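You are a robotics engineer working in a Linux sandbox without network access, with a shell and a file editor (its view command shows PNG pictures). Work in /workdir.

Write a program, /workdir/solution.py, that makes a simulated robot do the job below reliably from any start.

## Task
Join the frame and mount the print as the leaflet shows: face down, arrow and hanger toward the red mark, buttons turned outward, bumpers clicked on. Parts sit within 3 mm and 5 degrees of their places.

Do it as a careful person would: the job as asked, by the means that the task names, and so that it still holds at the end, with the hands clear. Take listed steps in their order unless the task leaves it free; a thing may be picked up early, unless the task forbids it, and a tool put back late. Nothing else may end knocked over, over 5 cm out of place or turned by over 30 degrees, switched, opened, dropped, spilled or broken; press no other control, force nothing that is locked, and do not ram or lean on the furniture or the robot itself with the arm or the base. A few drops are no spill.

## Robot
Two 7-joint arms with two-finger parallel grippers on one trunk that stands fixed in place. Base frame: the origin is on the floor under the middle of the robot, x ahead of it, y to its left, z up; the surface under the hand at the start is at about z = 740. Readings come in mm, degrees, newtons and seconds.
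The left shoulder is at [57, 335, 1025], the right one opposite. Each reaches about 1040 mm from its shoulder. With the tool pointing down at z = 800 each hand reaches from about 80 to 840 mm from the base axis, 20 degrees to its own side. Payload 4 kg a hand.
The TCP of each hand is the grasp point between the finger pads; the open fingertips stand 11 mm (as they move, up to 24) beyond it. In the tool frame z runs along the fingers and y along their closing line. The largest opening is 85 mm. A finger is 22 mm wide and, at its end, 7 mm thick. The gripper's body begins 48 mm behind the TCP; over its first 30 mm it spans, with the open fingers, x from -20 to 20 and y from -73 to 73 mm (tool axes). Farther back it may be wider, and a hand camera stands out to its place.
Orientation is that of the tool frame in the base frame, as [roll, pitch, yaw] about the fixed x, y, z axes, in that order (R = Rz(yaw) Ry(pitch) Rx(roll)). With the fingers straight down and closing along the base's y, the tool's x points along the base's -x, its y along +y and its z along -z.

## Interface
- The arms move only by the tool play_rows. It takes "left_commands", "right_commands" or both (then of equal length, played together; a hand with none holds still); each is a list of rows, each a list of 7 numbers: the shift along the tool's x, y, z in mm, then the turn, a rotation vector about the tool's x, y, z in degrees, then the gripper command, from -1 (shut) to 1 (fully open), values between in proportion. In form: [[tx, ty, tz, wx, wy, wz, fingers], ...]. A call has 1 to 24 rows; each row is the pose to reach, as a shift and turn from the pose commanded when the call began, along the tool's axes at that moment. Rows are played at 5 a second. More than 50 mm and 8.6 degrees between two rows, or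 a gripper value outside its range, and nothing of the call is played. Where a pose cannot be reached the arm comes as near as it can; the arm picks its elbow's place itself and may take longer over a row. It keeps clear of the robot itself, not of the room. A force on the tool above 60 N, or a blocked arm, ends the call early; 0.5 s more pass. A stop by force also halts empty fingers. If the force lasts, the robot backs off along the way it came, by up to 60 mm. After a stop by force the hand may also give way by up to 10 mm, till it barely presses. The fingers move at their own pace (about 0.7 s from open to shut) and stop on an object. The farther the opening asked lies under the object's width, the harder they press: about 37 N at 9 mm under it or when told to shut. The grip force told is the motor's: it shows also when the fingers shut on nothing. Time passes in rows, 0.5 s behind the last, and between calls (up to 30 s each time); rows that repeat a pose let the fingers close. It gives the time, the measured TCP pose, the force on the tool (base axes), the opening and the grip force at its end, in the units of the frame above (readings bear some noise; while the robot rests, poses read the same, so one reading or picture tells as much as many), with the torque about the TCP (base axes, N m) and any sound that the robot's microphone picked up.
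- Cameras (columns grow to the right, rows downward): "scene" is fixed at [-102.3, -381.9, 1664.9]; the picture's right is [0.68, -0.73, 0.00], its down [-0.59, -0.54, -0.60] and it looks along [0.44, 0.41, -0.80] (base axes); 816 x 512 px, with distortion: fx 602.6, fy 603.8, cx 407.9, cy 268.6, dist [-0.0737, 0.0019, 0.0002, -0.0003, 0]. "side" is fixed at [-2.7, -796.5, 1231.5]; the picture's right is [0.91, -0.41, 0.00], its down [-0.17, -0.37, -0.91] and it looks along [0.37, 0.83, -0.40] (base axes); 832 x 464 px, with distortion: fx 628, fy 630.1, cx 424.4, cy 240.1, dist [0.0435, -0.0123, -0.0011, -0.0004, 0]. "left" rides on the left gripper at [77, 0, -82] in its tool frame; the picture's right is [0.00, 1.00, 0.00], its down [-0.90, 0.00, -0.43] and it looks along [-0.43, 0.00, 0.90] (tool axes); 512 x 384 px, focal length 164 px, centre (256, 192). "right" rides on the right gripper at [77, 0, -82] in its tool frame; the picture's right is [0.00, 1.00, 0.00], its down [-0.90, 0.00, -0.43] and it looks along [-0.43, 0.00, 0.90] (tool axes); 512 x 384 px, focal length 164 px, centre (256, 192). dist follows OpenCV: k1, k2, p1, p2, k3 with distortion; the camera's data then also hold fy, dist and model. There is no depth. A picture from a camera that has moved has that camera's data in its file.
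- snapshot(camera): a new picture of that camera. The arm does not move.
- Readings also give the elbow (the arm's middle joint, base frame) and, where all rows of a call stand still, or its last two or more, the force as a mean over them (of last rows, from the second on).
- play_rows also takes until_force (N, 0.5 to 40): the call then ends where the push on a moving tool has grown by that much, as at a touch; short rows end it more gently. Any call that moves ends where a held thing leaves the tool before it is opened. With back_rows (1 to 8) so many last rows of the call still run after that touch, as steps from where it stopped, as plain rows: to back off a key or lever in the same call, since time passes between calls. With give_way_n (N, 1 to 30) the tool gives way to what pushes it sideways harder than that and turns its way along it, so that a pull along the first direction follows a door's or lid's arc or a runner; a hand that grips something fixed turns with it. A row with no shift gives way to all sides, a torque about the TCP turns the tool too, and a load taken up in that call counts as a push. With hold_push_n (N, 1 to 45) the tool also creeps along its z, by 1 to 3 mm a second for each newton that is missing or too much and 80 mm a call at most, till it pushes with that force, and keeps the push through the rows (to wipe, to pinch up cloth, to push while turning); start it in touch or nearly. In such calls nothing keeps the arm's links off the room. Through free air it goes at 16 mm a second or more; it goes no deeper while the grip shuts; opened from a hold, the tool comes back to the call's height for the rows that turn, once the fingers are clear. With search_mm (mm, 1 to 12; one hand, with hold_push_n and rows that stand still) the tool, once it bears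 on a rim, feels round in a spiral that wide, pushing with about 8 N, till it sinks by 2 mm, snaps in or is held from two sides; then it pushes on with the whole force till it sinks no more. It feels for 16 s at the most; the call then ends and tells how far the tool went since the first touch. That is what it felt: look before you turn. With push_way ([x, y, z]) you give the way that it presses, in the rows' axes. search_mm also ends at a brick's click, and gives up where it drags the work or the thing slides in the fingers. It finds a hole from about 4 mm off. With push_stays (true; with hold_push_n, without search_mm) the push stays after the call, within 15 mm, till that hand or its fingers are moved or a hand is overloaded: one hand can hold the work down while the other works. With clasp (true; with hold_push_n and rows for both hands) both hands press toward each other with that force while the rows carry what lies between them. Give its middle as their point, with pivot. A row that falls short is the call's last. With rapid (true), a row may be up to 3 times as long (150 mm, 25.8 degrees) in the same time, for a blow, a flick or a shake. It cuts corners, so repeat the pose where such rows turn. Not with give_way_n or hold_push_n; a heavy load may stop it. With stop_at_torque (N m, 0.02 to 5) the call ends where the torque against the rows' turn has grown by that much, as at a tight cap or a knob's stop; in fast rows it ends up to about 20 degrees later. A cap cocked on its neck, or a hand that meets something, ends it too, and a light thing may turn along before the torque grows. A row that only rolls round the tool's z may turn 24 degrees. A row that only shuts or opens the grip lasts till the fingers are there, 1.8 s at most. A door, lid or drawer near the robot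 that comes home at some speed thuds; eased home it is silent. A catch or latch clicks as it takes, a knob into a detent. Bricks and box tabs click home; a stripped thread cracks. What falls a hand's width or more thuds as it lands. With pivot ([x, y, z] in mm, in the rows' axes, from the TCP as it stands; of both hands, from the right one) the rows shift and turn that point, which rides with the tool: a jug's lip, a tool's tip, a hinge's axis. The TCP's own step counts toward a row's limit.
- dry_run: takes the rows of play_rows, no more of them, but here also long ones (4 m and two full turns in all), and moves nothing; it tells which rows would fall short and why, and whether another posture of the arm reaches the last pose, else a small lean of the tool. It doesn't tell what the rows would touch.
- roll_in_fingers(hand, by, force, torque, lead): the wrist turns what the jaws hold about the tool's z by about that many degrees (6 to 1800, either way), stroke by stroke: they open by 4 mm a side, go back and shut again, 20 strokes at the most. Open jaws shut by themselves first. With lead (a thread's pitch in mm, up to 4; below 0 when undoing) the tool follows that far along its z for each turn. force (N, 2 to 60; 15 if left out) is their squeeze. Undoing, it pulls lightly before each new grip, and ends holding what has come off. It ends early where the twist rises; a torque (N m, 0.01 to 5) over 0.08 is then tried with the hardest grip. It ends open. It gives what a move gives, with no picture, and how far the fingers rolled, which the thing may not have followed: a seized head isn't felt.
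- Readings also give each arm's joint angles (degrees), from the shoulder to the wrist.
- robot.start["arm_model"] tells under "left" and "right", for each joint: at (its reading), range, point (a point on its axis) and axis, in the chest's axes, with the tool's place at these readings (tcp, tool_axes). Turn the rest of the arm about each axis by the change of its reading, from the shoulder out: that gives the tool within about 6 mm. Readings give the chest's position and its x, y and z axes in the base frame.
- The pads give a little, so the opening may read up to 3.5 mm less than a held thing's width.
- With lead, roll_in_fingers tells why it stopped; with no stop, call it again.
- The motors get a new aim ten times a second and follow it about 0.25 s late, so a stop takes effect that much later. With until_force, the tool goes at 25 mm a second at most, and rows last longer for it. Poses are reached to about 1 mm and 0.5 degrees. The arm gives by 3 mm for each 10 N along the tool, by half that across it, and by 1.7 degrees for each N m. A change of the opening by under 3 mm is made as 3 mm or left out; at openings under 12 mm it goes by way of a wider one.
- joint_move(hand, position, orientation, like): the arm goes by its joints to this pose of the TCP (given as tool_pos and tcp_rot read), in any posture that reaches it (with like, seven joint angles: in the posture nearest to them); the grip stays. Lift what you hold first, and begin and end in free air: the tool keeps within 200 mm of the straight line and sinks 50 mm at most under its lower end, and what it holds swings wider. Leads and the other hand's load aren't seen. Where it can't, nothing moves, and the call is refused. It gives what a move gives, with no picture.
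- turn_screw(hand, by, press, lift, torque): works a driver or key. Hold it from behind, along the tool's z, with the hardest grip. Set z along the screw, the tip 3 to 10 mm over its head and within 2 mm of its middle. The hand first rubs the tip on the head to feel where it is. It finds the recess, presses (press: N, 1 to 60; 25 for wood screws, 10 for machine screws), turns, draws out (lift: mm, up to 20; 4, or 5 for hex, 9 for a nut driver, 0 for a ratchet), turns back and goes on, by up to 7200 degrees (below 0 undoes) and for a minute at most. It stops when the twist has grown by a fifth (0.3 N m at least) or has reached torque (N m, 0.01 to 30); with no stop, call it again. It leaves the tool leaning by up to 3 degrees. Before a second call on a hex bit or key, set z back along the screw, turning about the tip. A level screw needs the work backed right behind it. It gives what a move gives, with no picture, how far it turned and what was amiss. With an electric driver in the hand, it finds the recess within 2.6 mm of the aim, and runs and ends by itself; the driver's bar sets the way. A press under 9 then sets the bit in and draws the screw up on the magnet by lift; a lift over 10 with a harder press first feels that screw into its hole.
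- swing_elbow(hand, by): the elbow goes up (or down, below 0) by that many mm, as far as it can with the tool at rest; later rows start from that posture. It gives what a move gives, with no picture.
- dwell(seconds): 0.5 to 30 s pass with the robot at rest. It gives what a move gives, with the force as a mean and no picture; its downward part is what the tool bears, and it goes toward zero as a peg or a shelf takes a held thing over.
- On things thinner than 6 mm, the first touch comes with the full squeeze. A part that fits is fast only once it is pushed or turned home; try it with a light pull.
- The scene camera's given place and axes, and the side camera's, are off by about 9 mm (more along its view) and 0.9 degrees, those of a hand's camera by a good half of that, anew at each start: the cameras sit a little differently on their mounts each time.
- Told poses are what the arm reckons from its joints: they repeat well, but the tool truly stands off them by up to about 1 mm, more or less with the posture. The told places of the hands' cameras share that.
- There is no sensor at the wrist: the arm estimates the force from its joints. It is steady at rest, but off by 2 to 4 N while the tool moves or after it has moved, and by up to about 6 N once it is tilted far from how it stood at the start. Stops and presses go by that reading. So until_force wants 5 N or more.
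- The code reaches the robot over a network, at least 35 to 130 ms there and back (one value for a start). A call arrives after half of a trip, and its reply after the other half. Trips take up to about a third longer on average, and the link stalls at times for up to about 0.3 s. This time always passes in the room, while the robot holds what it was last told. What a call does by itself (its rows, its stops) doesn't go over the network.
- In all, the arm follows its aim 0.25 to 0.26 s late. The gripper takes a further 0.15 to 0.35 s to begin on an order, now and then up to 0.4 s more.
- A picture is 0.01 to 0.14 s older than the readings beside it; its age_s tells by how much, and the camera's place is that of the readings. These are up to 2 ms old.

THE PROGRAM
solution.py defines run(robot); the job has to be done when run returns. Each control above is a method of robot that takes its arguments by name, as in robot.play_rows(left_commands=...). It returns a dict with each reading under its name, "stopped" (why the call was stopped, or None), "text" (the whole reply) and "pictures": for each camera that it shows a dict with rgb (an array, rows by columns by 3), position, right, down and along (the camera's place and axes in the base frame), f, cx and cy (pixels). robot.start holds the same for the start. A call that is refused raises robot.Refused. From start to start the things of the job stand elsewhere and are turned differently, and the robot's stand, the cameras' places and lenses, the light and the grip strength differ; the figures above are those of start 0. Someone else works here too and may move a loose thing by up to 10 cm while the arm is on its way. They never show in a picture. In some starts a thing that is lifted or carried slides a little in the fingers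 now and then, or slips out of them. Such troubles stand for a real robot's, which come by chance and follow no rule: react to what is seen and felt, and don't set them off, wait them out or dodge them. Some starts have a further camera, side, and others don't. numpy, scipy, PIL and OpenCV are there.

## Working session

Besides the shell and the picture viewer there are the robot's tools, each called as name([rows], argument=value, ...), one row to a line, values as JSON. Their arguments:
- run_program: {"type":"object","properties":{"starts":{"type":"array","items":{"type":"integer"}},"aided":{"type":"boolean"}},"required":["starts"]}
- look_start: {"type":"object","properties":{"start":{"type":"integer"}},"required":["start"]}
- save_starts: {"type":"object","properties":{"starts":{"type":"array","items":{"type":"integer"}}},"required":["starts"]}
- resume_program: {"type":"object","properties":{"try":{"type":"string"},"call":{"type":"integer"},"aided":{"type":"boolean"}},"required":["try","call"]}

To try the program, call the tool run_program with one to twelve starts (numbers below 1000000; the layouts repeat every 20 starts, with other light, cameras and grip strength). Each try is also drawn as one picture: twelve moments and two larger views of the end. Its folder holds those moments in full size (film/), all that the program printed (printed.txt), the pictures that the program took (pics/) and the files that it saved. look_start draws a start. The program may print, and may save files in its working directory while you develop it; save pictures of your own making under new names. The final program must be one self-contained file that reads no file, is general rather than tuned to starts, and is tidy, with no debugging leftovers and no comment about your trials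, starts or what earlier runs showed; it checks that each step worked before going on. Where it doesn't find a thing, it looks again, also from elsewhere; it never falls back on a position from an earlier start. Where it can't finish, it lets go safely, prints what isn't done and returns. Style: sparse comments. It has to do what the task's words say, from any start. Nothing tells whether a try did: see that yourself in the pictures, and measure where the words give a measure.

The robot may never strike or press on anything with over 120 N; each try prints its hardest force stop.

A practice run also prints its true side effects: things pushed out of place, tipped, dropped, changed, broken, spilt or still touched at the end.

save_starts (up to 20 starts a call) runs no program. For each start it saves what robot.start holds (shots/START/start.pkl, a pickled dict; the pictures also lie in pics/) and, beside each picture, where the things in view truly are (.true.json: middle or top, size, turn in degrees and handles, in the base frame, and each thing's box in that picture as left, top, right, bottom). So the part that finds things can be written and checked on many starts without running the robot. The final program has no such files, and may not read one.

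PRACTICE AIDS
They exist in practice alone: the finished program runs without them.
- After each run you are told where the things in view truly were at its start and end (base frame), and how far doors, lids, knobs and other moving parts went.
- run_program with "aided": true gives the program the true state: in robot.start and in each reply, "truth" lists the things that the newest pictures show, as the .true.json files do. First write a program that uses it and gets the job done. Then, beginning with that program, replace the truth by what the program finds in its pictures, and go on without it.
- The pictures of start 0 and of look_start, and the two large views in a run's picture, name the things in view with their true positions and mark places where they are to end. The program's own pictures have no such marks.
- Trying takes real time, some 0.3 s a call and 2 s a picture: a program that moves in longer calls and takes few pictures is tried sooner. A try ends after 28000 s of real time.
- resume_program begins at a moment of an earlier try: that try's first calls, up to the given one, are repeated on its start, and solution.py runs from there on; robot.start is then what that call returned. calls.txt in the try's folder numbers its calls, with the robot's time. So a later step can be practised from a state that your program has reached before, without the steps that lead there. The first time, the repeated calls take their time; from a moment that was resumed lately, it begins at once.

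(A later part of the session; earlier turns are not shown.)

```bash
cd /workdir && cat src/d_shapes.py src/d_sheet.py src/d_small.py src/d_space.py
```

```text
PLATE = box((-108, 108), (-133, 133), (BOARD - BRACKET, FLOOR - BRACKET))
GREEN = np.array([116, 124, 111])
CORNERS = ((1, 1), (-1, 1), (-1, -1), (1, -1))
ELBOW = np.array([[0, 0, 0], [-48, 0, 0], [-48, -12, 0], [-12, -12, 0], [-12, -48, 0], [0, -48, 0]]) + [106.3, 131.3, 0]
BRACKETS = np.concatenate([(ELBOW * [i, j, 1])[::i * j] for i, j in CORNERS])
BRACKET_LINKS = np.concatenate([loop(6, 6 * k) for k in range(4)])
BRACKET_BACKS = BRACKET_LINKS[np.isclose(np.abs(BRACKETS[BRACKET_LINKS]), ELBOW[0]).all(2).any(1)]


def moulding(half):
    """Corners about the middle of the top face; the inner side is toward +y."""
    profile = ((0, -18), (0, -1), (1, 0), (28, 0), (34, -14), (34, -18), (33, -19), (1, -19))
    return np.array([[k * (half - y), y - 14, z] for k in (1, -1) for y, z in profile])


def on_board(x, y, margin=0):
    return (np.abs(x + 30) < 172 + margin) & (np.abs(y) < 440 + margin)


def find_plate(view):
    """The blue plate's place, turned so that its x points at the red mark."""
    at = np.r_[view.pose[:2], FLOOR, 0]
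    t, seen, grid = view.plan(tints(view), at, (400, 500), 2)
    warmth = t[..., 1] + t[..., 2]
    blues = cv2.morphologyEx(np.uint8(seen & (warmth < np.percentile(warmth[seen], 3) + 0.28)), cv2.MORPH_OPEN, np.ones((5, 5)))
    count, labels = cv2.connectedComponents(blues)
    for k in range(1, count):
        middle, size, yaw = cv2.minAreaRect(grid[labels == k][:, :2].astype(np.float32))
        if abs(min(size) - 216) < 30 and abs(max(size) - 266) < 35:
            for way in (0, 180):
                plate = np.r_[at[:2] + middle, BRACKET, wrap(yaw + way + 90 * (size[0] > size[1]))]
                mark, _, _ = view.plan(tints(view), np.r_[placed([98, 0, FLOOR - BRACKET], plate), plate[3]], (14, 14), 1)
                if np.sum(mark[..., 1] > np.median(t[labels == k][:, 1]) + 0.7) > 15:
                    return plate
    return None


def balance(view, jig):
    """The gains that give the board round the jig its true colour in this camera; its shaded parts are not overexposed."""
    rgb, seen, grid = view.plan(view.rgb, np.r_[placed([-30, 0, 0], jig)[:2], BOARD, jig[3]], (155, 200), 3)
    rgb = rgb[seen & ((grid[..., 0] < -100) | (np.abs(grid[..., 1]) > 160))]
    return GREEN / np.median(rgb[rgb[:, 1] <= np.median(rgb[:, 1])], 0)


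def calibrate(views, jig, mount):
    """Fits the jig's place and the camera's mount together; also gives the worst view's share of the outline."""
    def seen_as(points):
        def shape(x):
            for view in views:
                view.remount(x[4:])
            return placed(points, x)
        return shape

    plate, brackets = seen_as(PLATE), seen_as(BRACKETS)
    guess, spread = np.r_[jig, mount], np.array([30, 30, 0.01, 5, 8, 8, 10, 0.8, 0.8, 0.8])
    corners = []
    for view in views:
        tries = [fit([view], plate, guess + np.eye(10)[6] * z, spread, blue, (22, 10, 5))[0] for z in (-8, 8)]
        x, _ = max((fit([view], brackets, x, spread, pale, (5, 3, 2), BRACKET_LINKS) for x in tries), key=lambda t: t[1])
        corners.append(view.pix(brackets(x)))

    def errors(x):
        points = brackets(x)
        return np.r_[np.ravel([view.pix(points) - c for view, c in zip(views, corners)]), (x - guess) / spread]

    x = least_squares(errors, guess, loss="soft_l1", x_scale=spread).x
    x, _ = fit(views, brackets, x, spread, pale, (3, 2, 2), BRACKET_LINKS)
    return x[:4], x[4:], min(fit([view], brackets, x, spread / 1000, pale, (2,), BRACKET_LINKS)[1] for view in views)


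def hue(view):
    t = tints(view)
    return t[..., 1] - 0.45 * t[..., 2]


def wood(view, jig):
    """1 where a pixel has the mouldings' colour and -1 where not. Beside the board, on the table's wood, that is less sure."""
    t, under = tints(view), local(view.ground(np.dstack(np.indices(view.free.shape)[::-1]), BOARD), jig)
    board = on_board(under[..., 0], under[..., 1], -5)
    return np.float32(np.where(board, np.sign(t[..., 1] + t[..., 2] - 0.35), np.where((hue(view) > 0.09) & (t[..., 0] > 3.5), 1, -0.25)))


def long_sides(mask, at, res):
    """For each long straight side of the mask's patches: the place just inside its middle."""
    for contour in cv2.findContours(mask, cv2.RETR_EXTERNAL, cv2.CHAIN_APPROX_NONE)[0]:
        corners = (cv2.approxPolyDP(contour, 4 / res, True)[:, 0, ::-1] - (np.array(mask.shape) - 1) / 2) * res
        for a, b in corners[loop(len(corners))]:
            if 80 < apart(a, b) < 290:
                yield beside(np.r_[at[:2] + (a + b) / 2, BOARD + 19, bearing(a, b)], 0, 17, 0)


def fit_moulding(view, mask, half, guess):
    """Gives a score, from the outline found and from how the wood fills the shape and ends with it, and the place."""
    def shape(x):
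        return placed(moulding(half), x)

    place, _ = fit([view], shape, guess, [14, 8, 0, 5], lambda v: mask, (14, 7, 3), least=0.5)
    place, share = fit([view], shape, place, [3, 2, 0, 1.5], ruddy, (3, 2), least=1.5)
    covers = [view.cover([placed(moulding(h), place)]) for h in (half, half + 40)]
    plan, seen, _ = view.plan(np.float32(np.dstack([*covers, mask])), place - [0, 0, 5, 0], (160, 40), 1.5)
    body, lane, there = plan[seen].T
    right, wrong = body @ there.clip(0), (lane - body) @ there.clip(0) + body @ (-there).clip(0)
    return right / max(right + wrong, 16 * half) + 0.3 * share, place


def find_mouldings(view, jig, half):
    """The places of the loose mouldings that may be of this size."""
    at, mask = np.r_[view.pose[:2], BOARD + 14, 0], wood(view, jig)
    plan, seen, _ = view.plan(mask, at, (330, 330), 1.5)
    fits = []
    for guess in long_sides(cv2.morphologyEx(np.uint8(seen & (plan > 0)), cv2.MORPH_OPEN, np.ones((5, 5))), at, 1.5):
        x, y, _ = local(guess[:3], jig)
        if -240 < x < (155 if y > -230 else 300) and (abs(x) > 108 or abs(y) > 133):
            levels = [BOARD] if on_board(x, y, -15) else [BOARD, TABLE] if on_board(x, y, 25) else [TABLE]
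            for level, size, flip in product(levels, (LONG, SHORT), (0, 180)):
                top = np.r_[view.ground(view.pix(guess[:3]), level + 19), guess[3] + flip]
                fits.append((*fit_moulding(view, mask, size, top), size))
    out = []
    for score, place, size in sorted(fits, key=lambda t: -t[0] - 0.07 * (t[2] == half)):
        if score > 1 and all((np.abs(local(place[:3], p)[:2]) > (s, 22)).any() for p, s in out):
            out.append((place, size))
    return [place for place, size in out if size == half]


def find_stray(views, jig, half, near, laid):
    """The rough place of a moulding that has fallen near a point, maybe across the laid ones; or None."""
    x, y = np.abs(np.mgrid[-70:71, -18:19] * 2.0)
    body, ring = (x < half - 17) & (y < 14), (x < half + 14) & (y < 32) & ((x > half) | (y > 21))
    model = np.float32(body / body.sum() - 0.7 * ring / ring.sum())
    marks = [np.float32(np.where(wood(v, jig) > 0, 1.0 - 0.8 * v.cover(laid), -0.5)) for v in views]
    tries = []
    for z in BOARD + 14, FLOOR + 14, TOP + 4, TOP + 14:
        for yaw in range(0, 180, 3):
            at = np.r_[near[:2], z, yaw]
            plans, seen, grids = zip(*[v.plan(mark, at, (250, 146), 2) for v, mark in zip(views, marks)])
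            scores = cv2.matchTemplate(np.float32(np.sum(np.multiply(plans, seen), 0) / np.maximum(np.sum(seen, 0), 1)), model, cv2.TM_CCORR)
            i, j = np.unravel_index(scores.argmax(), scores.shape)
            tries.append((scores.max(), beside(at, *grids[0][i + 70, j + 18])))
    score, place = max(tries, key=lambda t: t[0])
    log('stray', score, place)
    return place if score > 0.7 else None



SHEET = np.array([[0, -90, -65], [0, 90, -65], [0, 90, 65], [0, -90, 65]])


def outline_strength(view, a, b):
    """For lines from a to b: the sum of the colour steps across them, and the count of the points seen."""
    ends = view.pix(np.stack([a, b], -2))
    way = ends[..., 1:, :] - ends[..., :1, :]
    uv = ends[..., :1, :] + np.linspace(0.05, 0.95, 24)[:, None] * way
    across = 0.8 * way[..., ::-1] * [1, -1] / np.linalg.norm(way, axis=-1, keepdims=True)
    left, right = (sample(view.soft, (uv + k * across).reshape(-1, 24, 2)) for k in (1, -1))
    step = np.abs(left - right).sum(-1).reshape(uv.shape[:-1])
    seen = sample(view.free, uv.reshape(-1, 24, 2)).reshape(step.shape)
    return np.array([(seen * step / (step + 25)).sum(-1), seen.sum(-1)])


def find_sheets(views, jig):
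    """Where sheets stand upright on the board's left end: x and y from the jig, best first."""
    def strength(xs, ys):
        feet = np.stack(np.broadcast_arrays(xs[:, None], ys, BOARD - jig[2]), -1)
        corners = [placed(feet + [0, y, z], jig) for y, z in ((-90, 30), (-90, 130), (90, 130), (90, 30))]
        sides = [sum(outline_strength(view, a, b) for view in views) for a, b in zip(corners, corners[1:])]
        return np.prod([total / (count + 12) for total, count in sides], 0) ** (1 / 3)

    xs, ys = np.arange(-200, 135, 1.5), np.arange(225, 360, 1.5)
    scores, out = strength(xs, ys), []
    for _ in range(4):
        i, j = np.unravel_index(scores.argmax(), scores.shape)
        fine = np.arange(-4, 4.1, 0.5)
        weight = strength(xs[i] + fine, ys[j] + fine) ** 8
        out.append((*(np.r_[xs[i], ys[j]] + [weight.sum(1) @ fine, weight.sum(0) @ fine] / weight.sum()), scores[i, j]))
        scores[np.abs(xs - xs[i]) < 35] = 0
    return out


def face(views, foot, side):
    """The tints of a standing sheet's face toward -x or +x, from the view that has it most squarely."""
    view = min(views, key=lambda v: abs(local(v.eye, foot)[0] - 70 * side))
    uv = view.pix(placed(np.stack(np.broadcast_arrays(0, np.arange(-80, 81)[:, None], np.arange(25, 126)), -1), foot))
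    return sample(tints(view, 0.5), uv)[sample(view.free, uv) > 0.99]


def name_sheets(views, feet):
    """Acrylic, mount, print and back in this order, each with whether the face that has to lie up is toward +x."""
    def edge_tint(foot):
        view = min(views, key=lambda v: abs(local(v.eye, foot)[0]))
        strip = np.median(view.plan(tints(view, 0.5), foot + [0, 0, 130, 0], (4, 60), 0.5)[0], 1)
        return strip[strip[:, 0].argmax(), 1]

    def reds(foot):
        return [np.sum((t[:, 1] > 0.7) & (t[:, 2] < 0.3)) for t in (face(views, foot, side) for side in (-1, 1))]

    acrylic, *cards, back = sorted(feet, key=edge_tint)
    mount, picture = sorted(cards, key=lambda foot: max(reds(foot)))
    near = face(views, back, -1)
    bare = np.sum((near[:, 1] < 0.35) & (near[:, 2] > 0.8)) < 200
    return (acrylic, False), (mount, False), (picture, np.argmax(reds(picture)) == 1), (back, bare)


def ridges(view, blur):
    """How clearly an edge passes each pixel, as a vector at twice the angle of its normal."""
    u, v = (cv2.Sobel(view.soft, cv2.CV_32F, *order, scale=1 / 8) for order in ((1, 0), (0, 1)))
    weight = view.free / ((u * u + v * v).sum(2) + 60)
    return cv2.GaussianBlur(np.dstack([(u * u - v * v).sum(2) * weight, 2 * (u * v).sum(2) * weight]), (0, 0), blur)


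def sheet_axes(poses):
    """The normal, the long way and the short way of sheets given by their middle and three angles."""
    return Rotation.from_euler("ZXY", poses[..., 3:], degrees=True).as_matrix()


def sheet_scores(views, images, weight, poses):
    corners = poses[:, None, :3] + SHEET @ sheet_axes(poses).transpose(0, 2, 1)
    sides = 0
    for view, image in zip(views, images):
        a = view.pix(corners)
        way = np.roll(a, -1, 1) - a
        uv = a[:, :, None] + np.linspace(0.08, 0.92, 10)[:, None] * way[:, :, None]
        twice = 2 * np.arctan2(way[..., 1], way[..., 0])
        along = sample(image, uv.reshape(len(poses), -1, 2)).reshape(uv.shape).mean(2)
        sides -= (along[..., 0] * np.cos(twice) + along[..., 1] * np.sin(twice)) / len(views)
    return weight(poses[:, :3]) * np.sqrt(np.maximum(sides, 0) + 0.01).mean(1) ** 2


def find_loose_sheet(views, poses, weight):
    """Lets each guessed pose climb to the outline of a sheet; gives the best and its score, weighted by place."""
    rng = np.random.default_rng(0)
    for blur, count in (5, 1500), (3, 500), (1.5, 120), (0.6, 30):
        score = partial(sheet_scores, views, [ridges(view, blur) for view in views], weight)
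        poses = poses[np.argsort(-score(poses))[:count]]
        best = score(poses)
        for _ in range(30000 // count + 25):
            tries = poses + rng.normal(size=poses.shape) * rng.uniform(0, blur, (len(poses), 1)) * [2, 2, 2, 1.3, 1.3, 1.8]
            scores = score(tries)
            poses[scores > best], best = tries[scores > best], np.maximum(scores, best)
    return poses[best.argmax()], best.max()


def resting_poses(near, count=30000):
    """Guesses for a sheet that has fallen near a point."""
    poses = np.random.default_rng(0).uniform([-130, -130, TABLE, -90, -20, -90], [130, 130, TOP + 5, 90, 20, 90], (count, 6))
    poses[:, :2] += near[:2]
    poses[:, 2] += np.abs(sheet_axes(poses)[:, 2]) @ SHEET.max(0)
    return poses
def bowtie(length, end, neck):
    return np.array([[length, end, 0], [0, neck, 0], [-length, end, 0], [-length, -end, 0], [0, -neck, 0], [length, -end, 0]]) / 2


SOCKET = bowtie(18.4, 11.5, 6.5)
KEY = np.r_[bowtie(18, 11, 6) + [0, 0, 13], bowtie(18, 11, 6)]
WINGS = np.array([[0, 1, 4, 5, 6, 7, 10, 11], [1, 2, 3, 4, 7, 8, 9, 10]])
DISC = np.array([6.9 * rz(a)[:, 0] + [0, 0, 10.5] for a in range(0, 360, 45)])


def wings(view, points):
    """The outline of a key: what each wing shows beyond the other."""
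    uv = view.pix(points).astype(np.float32)
    return np.array([link for own, other in (WINGS, WINGS[::-1]) for link in own[hull(view, points[own])]
                     if cv2.pointPolygonTest(cv2.convexHull(uv[other]), tuple(map(float, uv[link].mean(0))), True) < -0.2])


def unlike(view, kind):
    """How far each pixel's colour is from a part's; shade counts less than hue."""
    return np.linalg.norm((tints(view, 0.5) - np.float32(kind.tint)) * np.float32([0.1, 1, 1]), axis=2)


def grey(view):
    t = tints(view, 1.0)
    return -np.minimum(np.linalg.norm(t[..., 1:] - np.float32(KEYS.tint[1:]), axis=2), 0.2) - 0.1 * (t[..., 0] - 3.7) ** 2


def specks(view, kind):
    """The pixels of small spots that have the part's colour, each with a score for how well it stands alone."""
    at = np.r_[view.eye[:2], FLOOR, 0]
    off, seen, grid = view.plan(unlike(view, kind), at, (230, 230), 1)
    shade, _, _ = view.plan(tints(view), at, (230, 230), 1)
    around = cv2.morphologyEx(cv2.GaussianBlur(off, (0, 0), 1), cv2.MORPH_CLOSE, cv2.getStructuringElement(cv2.MORPH_ELLIPSE, (29, 29)))
    spot = seen & (off < 0.6 * around) & (np.abs(shade[..., 0] - kind.tint[0]) < 0.7)
    count, labels, stats, _ = cv2.connectedComponentsWithStats(cv2.morphologyEx(np.uint8(spot), cv2.MORPH_OPEN, np.ones((5, 5))))
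    border = ndimage.binary_dilation(~seen, iterations=2)
    for k in range(1, count):
        blob = labels == k
        if 60 < stats[k, 4] < 900 and stats[k, 2:4].max() < 45 and not border[blob].any() and np.percentile(off[blob], 20) < 0.06:
            away = cv2.distanceTransform(np.uint8(~blob), cv2.DIST_L2, 3)
            ring = shade[(away > 4) & (away < 8) & seen][:, 1:]
            even = (np.linalg.norm(ring - np.median(ring, 0), axis=1) < 0.1) & (np.linalg.norm(ring - kind.tint[1:], axis=1) > 0.06)
            yield view.pix(at[:3] + grid[blob].mean(0)), even.mean()


def fit_key(view, foot):
    return fit([view], lambda x: placed(KEY, x), foot, [3, 3, 0, 15], dark, (4, 2.5, 2), wings, 2.0)


def fit_bumper(view, foot):
    return fit([view], lambda x: placed(DISC, x), foot, [3, 3, 0, 0], pale, (5, 3, 2))


# A way to lie: the outline from above and its height, the extent along x and y, the period in yaw, the fingertips' height.
Lie = namedtuple("Lie", "outline level length width period tips")
Kind = namedtuple("Kind", "name tint feature refit lies")
KEYS = Kind("key", (4.25, 0.025, 0.015), grey, fit_key, (
    Lie(lambda x, y: (abs(x) < 9) & (abs(y) < 3 + 0.28 * abs(x)), 13, 18, 11, 180, 6.5),
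    Lie(lambda x, y: (abs(x) < 6.5) & (abs(y) < 9), 11, 13, 18, 180, 4),
    Lie(lambda x, y: (abs(x) < 6.5) & (abs(y) < 5.5), 18, 13, 11, 180, 6.5)))
BUMPERS = Kind("bumper", (5.35, 0.02, 0.025), pale, fit_bumper, (
    Lie(lambda x, y: np.hypot(x, y) < 6.3, 11, 0, 14, 15, 2),
    Lie(lambda x, y: abs(np.hypot(x, y) - 4.7) < 2.3, 11, 0, 14, 15, 2),
    Lie(lambda x, y: (abs(x) < 5.5) & (abs(y) < np.minimum(6.7, 9.5 + 0.9 * x)), 8, 11, 14, 360, 3)))


def match_lie(view, foot, kind):
    """Tells from straight above how a small part lies: the match's score, the part's foot and the lie."""
    def crisp(image):
        return cv2.GaussianBlur(image, (0, 0), 2.5) - cv2.GaussianBlur(image, (0, 0), 8)

    image, tries = kind.feature(view), []
    for lie in kind.lies:
        model = crisp(np.float32(lie.outline(*np.mgrid[-48:49, -48:49] / 4)))
        for yaw in range(0, lie.period, 4):
            at = np.r_[foot[:3], yaw]
            scores = cv2.matchTemplate(crisp(view.plan(image, at + [0, 0, lie.level, 0], (21, 21), 0.25)[0]), model, cv2.TM_CCOEFF_NORMED)
            x, y = np.array(np.unravel_index(scores.argmax(), scores.shape)) / 4 - 9
            tries.append((scores.max(), beside(at, x, y, 0), lie))
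    return max(tries, key=lambda t: t[0])


BLADE = np.array([[9, 3.4, 0], [-6.9, 4.1, 0], [-6.9, -4.1, 0], [9, -3.4, 0]])
BUTTONS = (54, -40, 0), (0, -79, -90), (-54, -40, 180), (-54, 40, 180), (0, 79, 90), (54, 40, 0)
STUDS = (-38, -68), (-38, 68)


def brass(view):
    return view.rgb[..., 1] - view.rgb[..., 2]


def fit_button(view, shut):
    """The button's pivot and the way its blade points, from the place that it has when turned outward."""
    tries = [fit([view], lambda x: placed(BLADE, x), shut - [0, 0, 0, a], [2, 2, 0, 15], brass, (5, 3, 2), loop(4)[:3], 4.0) for a in (0, 30, 60, 90)]
    return max(tries, key=lambda t: t[1])


def find_stud(view, guess):
    """The middle of the stud's grey top, or None."""
    rgb, _, grid = view.plan(view.rgb, guess, (7, 7), 0.25)
    steel = cv2.GaussianBlur(rgb[..., 2] - 0.5 * rgb[..., 0], (0, 0), 2)
    low, high = np.median(steel), steel.max()
    spot = steel > (low + high) / 2
    if high - low < 15 or not 4 < spot.sum() / 16 < 25:
        return None
    return np.r_[placed(grid[spot].mean(0), guess), guess[3]]




def lattice(xs, ys, zs):
    return box(*(np.linspace(a, b, int((b - a) / 5) + 2) for a, b in (xs, ys, zs)))


@cache
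def gripper(gap):
    """Points that fill the hand and its camera, in the tool's axes."""
    t, g = tip(gap), gap / 2
    half = np.concatenate([lattice((-11, 11), (g, g + 7.5), (t - 12, t)), lattice((-11, 11), (g, g + 13), (t - 36, t - 12)),
                           lattice((-18, 18), (g, g + 28), (-48, t - 36)), lattice((-20, 20), (0, 64 + gap / 9), (-78, -48)),
                           lattice((30, 100), (0, 24), (-125, -68)), lattice((-64, -30), (0, 20), (-125, -83)),
                           lattice((30, 90), (0, 48), (-168, -135))])
    barrel = [[r * np.cos(a), r * np.sin(a), z] for a in np.arange(0, 6.28, 0.13)
              for r, z in ((39, -78), (39, -100), (42, -125), (50, -150), (50, -180), (55, -220), (60, -260), (60, -300))]
    return np.concatenate([half, half * [1, -1, 1], barrel])


def clearance(pose, points, blocks):
    """The hand's least distance, up to 10, from upright blocks: (place of the top's middle, half length, half width)."""
    points = pose[:3] + points @ axes(pose).T
    least = 10.0
    for top, *half in blocks:
        p = local(points[points[:, 2] < top[2] + least], top)
        out = np.c_[np.abs(p[:, :2]) - half, p[:, 2]]
        least = (np.linalg.norm(np.maximum(out, 0), axis=1) + np.minimum(out.max(1), 0)).min(initial=least)
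    return least
```

```bash
cd /workdir && cat src/e_job.py
```

```text
class Job:
    def __init__(self, robot):
        self.left, self.right = Hand(robot, "left"), Hand(robot, "right")
        self.hand = self.right
        self.jig = None
        self.stack = FLOOR
        self.laid, self.racks, self.sheets = [], [], []
        self.passed, self.others, self.last, self.origin = [], [], None, None

    def at(self, x, y, z, yaw=0.0):
        """A place given from the jig's middle, x toward the red mark; z is the base's."""
        return np.r_[placed([x, y, 0], self.jig)[:2], z, self.jig[3] + yaw]

    def ground(self, point):
        """The height of the top under a point."""
        x, y, _ = local(point[:3], self.jig)
        for (a, b), level in ((66, 91), self.stack), ((SHORT, LONG), TOP), ((108, 133), FLOOR):
            if abs(x) < a and abs(y) < b:
                return level
        return BOARD if on_board(x, y) else TABLE

    def blocks(self):
        """What the hand has to keep clear of; the leaflet stands beyond the board."""
        out = [(self.at(0, 0, FLOOR), 108, 133), (self.at(280, 70, 1000), 100, 380)]
        out += [(beside(self.at(*spot), 0, 3, 0), half, 17) for half, spot in self.laid]
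        for i, j in CORNERS:
            out += [(self.at(82 * i, 125 * j, BRACKET), 24, 6), (self.at(100 * i, 107 * j, BRACKET), 6, 24)]
        out += [(np.r_[foot[:2], foot[2] + 13, 0], 8, 8) for foot in self.others]
        out += [(self.at(x, y + 79 * k, BRACKET + 1), 9, 11) for x, y in self.racks for k in (1, -1)]
        return out + [(self.at(x, y, BOARD + 130), 6, 90) for x, y, _ in self.sheets]

    def room(self, pose, opening):
        return clearance(pose, gripper(round(opening)), self.blocks())

    def park(self, hand):
        if hand.want[2] < 940:
            hand.go(hand.nearest([*hand.want[:2], 940]), lean=(0, 0))
        hand.go(hand.home, hand.home[3], (0, 0))

    def use(self, hand):
        if hand is not self.hand:
            self.park(self.hand)
            self.hand = hand
        return hand

    def reaching(self, place):
        """The hand to use at a place: the present one if it will do."""
        return max((self.left, self.right), key=lambda h: min(h.margin(place), 40) + 1e-3 * (h is self.hand))

    def travel(self, pose):
        """Goes over to a pose, as low as the way is clear; the fingers change their opening on the way."""
        hand = self.hand
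        gaps = np.linspace(hand.gap, hand.opening, int(abs(hand.gap - hand.opening) / 20) + 2)
        for z in 828, 860, 905, 940:
            a, b = (np.r_[hand.nearest([*p[:2], max(p[2], z)], p[4:]), p[3:]] for p in (hand.want, pose))
            if all(self.room(p, gap) > 8 for p in np.linspace(a, b, 25)[1:] for gap in gaps):
                break
        for p in a, b, pose:
            if np.abs(p - hand.want).max() > 0.5:
                hand.go(p, p[3], p[4:])

    def visit(self, x, y, z, yaw):
        """Looks from a place over the board, or from as near to it as the arm comes."""
        hand, spot = self.hand, self.at(x, y, z, yaw)
        hand.opening = 85
        self.travel(np.r_[hand.nearest(spot), min(spot[3] + 360 * np.arange(-1, 2), key=hand.twist), 0, 0])
        return hand.look()

    def look_down(self, point):
        """Looks with the camera straight over a point, or failing that from high over it."""
        hand = self.hand
        poses = (np.r_[beside(np.r_[point[:2], z, yaw], 77, 0, 0), 0, 0] for z in (823, 850, 880, 925) for yaw in hand.yaws(self.jig[3], 45))
        high = np.r_[hand.nearest([*point[:2], 940]), hand.want[3], 0, 0]
        self.travel(next((p for p in poses if hand.margin(p) > 10 and self.room(p, hand.opening) > 8), high))
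        return hand.look()

    def feel(self, spot, level, force=6):
        """Sets the shut fingertips down at a spot; gives the height of the touch over the level."""
        hand = self.hand
        over = level + tip(0) + 24
        hand.height(max(hand.want[2], over))
        hand.go([*spot[:2], over], lean=(0, 0))
        hand.grip(0)
        hand.height(over - 31, step=3, until_force=force)
        log('felt', hand.pose[2] - level - tip(0))
        return hand.pose[2] - level - tip(0)

    def press(self, force, more=0):
        """Presses where the fingertips stand; more is a further way in mm."""
        hand = self.hand
        hand.stay(8, hold_push_n=force)
        if more:
            hand.play([hand.aim - [0, 0, more, 0, 0, 0]] * 3, bears=True)
        log('pressed', hand.pose[2] - tip(0), hand.force)
        hand.height(hand.pose[2] + 45)

    def survey(self):
        """Finds the jig; with each hand, feels the height of its floor and calibrates the camera on it."""
        for hand in self.left, self.right:
            hand.unfold(hand.home)
        for x, y in (440, 0), (440, 130), (440, -130), (560, 0), (340, 0):
            self.right.go(self.right.nearest([x, y, 1030 if x > 500 else 1000]), 0, (0, 0))
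            self.jig = find_plate(self.right.look())
            if self.jig is not None:
                break
        else:
            raise Trouble("the jig was not found")
        for hand in self.right, self.left:
            self.use(hand)
            s = hand.side
            hand.go(self.at(0, 0, 940), self.jig[3] + 90 * s)
            hand.gain = balance(hand.look(), self.jig)
            log('gain', hand.gain)
            rise = self.feel(self.jig, FLOOR)
            if not -6 < rise < 15:
                raise Trouble("the jig's floor was not felt")
            hand.rebase([0, 0, rise])
            hand.height(860)
            for d in 0, 15, -15:
                views = [self.visit(x + d, y, z, yaw) for x, y, z, yaw in ((0, 20 * s, 860, 90 * s), (-20, 0, 860, 180), (20, 0, 860, 0),
                                                                          (30, -120 * s, 930, 0), (30, 120 * s, 930, 0))]
                jig, mount, share = calibrate(views, self.jig, hand.mount)
                if share > 0.6:
                    break
            else:
                raise Trouble(f"the {hand.name} camera could not be calibrated on the jig")
            hand.mount = mount
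            if hand is self.right:
                self.jig = jig
            hand.rebase([*(jig - self.jig)[:2], 0])
            log(hand.name, jig, hand.mount, share, hand.datum)
        self.survey_racks()

    def survey_racks(self):
        self.use(self.left)
        for d in 0, 15, -15:
            views = [self.visit(x + d + 77, 295, 930, 0) for x in (-200, -120, -35, 50)]
            found = find_sheets(views, self.jig)
            log('sheets', np.ravel(found))
            if min(score for _, _, score in found) > 0.33:
                self.racks = [(x, y) for x, y, _ in found]
                self.sheets = [(*local(foot[:3], self.jig)[:2], turned) for foot, turned in name_sheets(views, [self.at(*r, BOARD) for r in self.racks])]
                log('named', np.ravel(self.sheets))
                return
        raise Trouble("the four sheets were not found in their racks")

    def sight_jig(self):
        """The board is loose, so the jig is looked up again."""
        for spot in (0, 20 * self.hand.side, 880, 90 * self.hand.side), (-20, 0, 900, 180), (20, 0, 900, 0):
            view = self.visit(*spot)
            jig, share = max((fit([view], partial(placed, BRACKETS), self.jig + [x, y, 0, 0], [8, 8, 0, 1.5], pale, (4, 2), BRACKET_BACKS)
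                              for x, y in product((0, -7, 7, -14, 14), repeat=2)), key=lambda t: t[1])
            log('jig', jig - self.jig, share)
            if share > (0.6 if apart(jig, self.jig) < 3 else 0.85):
                self.jig = jig
                return view
        raise Trouble("the jig was not found again")

    def sighted_mouldings(self, half, goal):
        """Looks over the board's right end from one spot after another; the handiest mouldings come first."""
        hand = self.hand
        for spot in (-30, -320, 960, 90 * hand.side), (-30, -400, 920, 90 * hand.side), (60, -300, 940, 180), (-60, -280, 940, 0), (0, -180, 960, 270):
            found = find_mouldings(self.visit(*spot), self.jig, half)
            yield from sorted(found, key=lambda p: abs(wrap(p[3] - goal[3])) / 20 - min(hand.margin(p + [0, 0, 45, 0]), 40) - self.ground(p))

    def draw_near(self, place):
        """Slides a moulding to where the upright hand can take it; the grip is off its middle and leans as the reach needs."""
        hand = self.hand
        holds = sorted(product(range(-50, 51, 25), range(-15, 16, 5), range(-20, 21, 5)), key=lambda h: np.abs(h) @ [1, 12, 5])
        x, *tilt = max(holds, key=lambda h: min(hand.margin(beside(place, h[0], 0, 15), rz(place[3])[:2, :2] @ h[1:]), -10))
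        tips = np.array([0, 0, -tip(28), 180 * np.round((place[3] - hand.want[3]) / 180)])
        hand.opening = 46
        hand.carry(tips, beside(place, x, 0, 25), tilt)
        hand.carry(tips, beside(place, x, 0, -8), tilt, step=3, until_force=8)
        if hand.grip(0) > 20:
            hand.shift([*(hand.nearest(place + [0, 0, 30, 0]) - place[:3])[:2], 1], step=5, until_force=15)
        log('slid', x, tilt, hand.gap, hand.force)
        hand.grip(46)
        hand.shift([0, 0, 45])

    def lift_moulding(self, place, yaw):
        """Gives the moulding's place from the tool, or None. Beside a neighbour the fingers go down less open."""
        hand = self.hand
        if self.ground(place) == TABLE:
            place[2] = TABLE + 24 + self.feel(place, TABLE + 24)
            hand.shift([0, 0, 12])
        for opening in 42, 33:
            hand.opening = opening
            hand.settle([*place[:2], place[2] + tip(42) + 6], yaw)
            if not hand.height(place[2] - 11.5 + tip(28), step=4, until_force=8):
                break
        held = hand.pose[2] - tip(28) < place[2] - 6 and 23 < hand.grip(0) < 30
        grip = np.r_[local(place[:3], hand.pose), wrap(place[3] - hand.pose[3])]
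        if not held:
            hand.grip(36)
        elif self.origin is None or self.ground(place) == BOARD:
            self.origin = place
        hand.height(830)
        return grip if held else None

    def plan_turn(self, place, goal):
        """The tool's yaws for taking a moulding and for laying it, within the wrist's range and clear of the leaflet."""
        hand = self.hand

        def cost(plan):
            twist, room = max(map(hand.twist, plan)), self.room(np.r_[place[:2], 840, plan[0], 0, 0], 85)
            return max(twist, 150), twist + 0.1 * abs(plan[0] - plan[1]) - 3 * min(room, 0)
        return min(((a, a + wrap(goal[3] - place[3]) + k) for a in hand.yaws(place[3], 180) for k in (0, 360, -360)), key=cost)

    def take_moulding(self, half, goal):
        """Lifts a moulding; gives its place from the tool, and the tool's yaw at the goal."""
        hand = self.hand
        for place in self.sighted_mouldings(half, goal):
            for _ in range(5):
                start, end = self.plan_turn(place, goal)
                hand.opening = 85
                hand.go(hand.nearest([*place[:2], 840]), start, (0, 0))
                before, place = place, min(find_mouldings(hand.look(), self.jig, half), key=lambda p: apart(p, place), default=None)
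                log('moulding', before, place)
                if place is None:
                    break
                if apart(place, before) > 8 or abs(wrap(place[3] - before[3])) > 5:
                    continue
                if hand.margin(place + [0, 0, 45, 0]) < -15:
                    self.draw_near(place)
                    continue
                grip = self.lift_moulding(place, start + wrap(place[3] - start, 180))
                if grip is not None:
                    return grip, end + wrap(place[3] - before[3])
        raise Trouble("a moulding was not found")

    def held_moulding(self, half, grip):
        """Shows the moulding against the jig's floor; gives where it is in the hand, or None if it hangs amiss."""
        hand = self.hand
        yaw = hand.yaws(self.jig[3] + 90, 180)[0]
        hand.go(placed([30, 0, 0], np.r_[self.jig[:2], 830, yaw]), yaw, (0, 0))
        view = hand.look()

        def shape(x):
            return placed(placed(moulding(half) @ turn([0, x[4], 0]).T, x), view.pose)
        tries = [fit([view], shape, [x, *grip[1:], 0], [8, 0.7, 1.5, 0.5, 2], lambda v: -blue(v), (7, 3, 2)) for x in range(-72, 73, 12)]
        seen, share = max(tries, key=lambda t: t[1])
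        log('held', grip, seen, share)
        return np.r_[seen[:2], grip[2], seen[3]] if share > 0.8 and abs(seen[0]) < 25 and abs(seen[4]) < 2.7 else None

    def return_moulding(self):
        """Lays the held moulding down where one was last taken from the board."""
        hand = self.hand
        hand.height(845)
        hand.go([*self.origin[:2], 845], hand.yaws(self.origin[3], 180)[0], (0, 0))
        hand.let_go()

    def clear_stray(self, half, near):
        """Finds a moulding that fell or did not sit; unless it lies free on the board, it is laid back there."""
        hand = self.hand
        x, y, _ = local(near[:3], self.jig)
        views = [self.visit(min(x, 60), y, 930, yaw) for yaw in (90, 270)]
        place = find_stray(views, self.jig, half, near, [placed(moulding(h), self.at(*spot)) for h, spot in self.laid])
        if place is None or any(apart(p, place) < 20 and abs(local(p[:3], self.jig)[1]) > 133 + half for p in find_mouldings(views[0], self.jig, half)):
            return
        yaw = min(hand.yaws(place[3], 180), key=hand.twist)
        poses = [np.r_[beside(place, x, 0, tip(28) - 5)[:3], yaw, 0, 0] for x in (0, 20, -20, 40, -40)]
        pose = max(poses, key=lambda p: min(self.room(p, 50), 3))
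        hand.go([*pose[:2], 860], yaw)
        top = place[2] + 8 + self.feel(pose, place[2] + 8)
        hand.shift([0, 0, 12])
        hand.grip(52)
        hand.height(top - 11 + tip(28), step=4, until_force=8)
        if 20 < hand.grip(0) < 36:
            return self.return_moulding()
        hand.grip(52)
        hand.height(860)

    def seat_long(self, grip, goal):
        """One tip goes in first and finds its bracket, so that the other clears its own."""
        hand = self.hand
        hand.carry(grip, beside(goal, -2.5, 3, 24), (0, 2.5))
        hand.carry(grip, beside(goal, -2.5, 3, 7.7), (0, 2.5), step=4, until_force=8)
        for x, y, z, pitch in (3, 3, 7.7, 2.5), (2.5, 3, 2.5, 0), (2, 3, -3, 0), (0, -4, -1, 0):
            hand.carry(grip, beside(goal, x, y, z), (0, pitch), step=2, rate=1, bears=True)
        hand.grip(42)

    def seat_short(self, grip, goal):
        """Goes in over the brackets; pushed into the mitres, it lines up and sinks."""
        hand = self.hand
        hand.carry(grip, beside(goal, 0, -5, 26))
        hand.carry(grip, beside(goal, 0, -5, 11), step=4, until_force=8)
        hand.carry(grip, beside(goal, 0, 3, 11), step=3, bears=True)
        hand.carry(grip, beside(goal, 0, 3, -2), step=3, until_force=10)
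        hand.grip(42)

    def nudge_short(self, goal):
        hand = self.hand
        hand.height(TOP + tip(0) + 25)
        hand.grip(42)
        grip = np.array([0, 0, 11.5 - tip(28), 180 * np.round((goal[3] - hand.want[3]) / 180)])
        hand.carry(grip, beside(goal, 0, -2, 30))
        for y, z in (-2, 3), (11.5, 3), (0, 1), (11.5, 1), (0, 1), (0, 30):
            hand.carry(grip, beside(goal, 0, y, z), step=6, until_force=20)

    def lay_moulding(self, half, goal):
        hand = self.use(self.right if self.right.margin(goal) > 0 else self.left)
        stray = None
        for _ in range(6):
            try:
                if stray is not None:
                    self.clear_stray(half, stray)
                grip, yaw = self.take_moulding(half, goal)
                grip, stray = self.held_moulding(half, grip), None
                if grip is None:
                    self.return_moulding()
                    continue
                hand.go(self.at(0, 0, 830), yaw)
                (self.seat_long if half == LONG else self.seat_short)(grip, goal)
                rise = self.feel(goal, TOP, 9)
                if rise > 1.5 and half == SHORT:
                    self.nudge_short(goal)
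                    rise = self.feel(goal, TOP, 9)
                hand.height(835)
                if abs(rise) < 1.5:
                    return
                stray = goal
            except Upset:
                stray = hand.pose.copy()
                hand.let_go()
        raise Trouble("a moulding did not go into the jig")

    def lay_frame(self):
        for half, spot in (LONG, (80, 0, TOP, 90)), (LONG, (-80, 0, TOP, -90)), (SHORT, (0, 105, TOP, 180)), (SHORT, (0, -105, TOP, 0)):
            self.lay_moulding(half, self.at(*spot))
            self.laid.append((half, spot))
```

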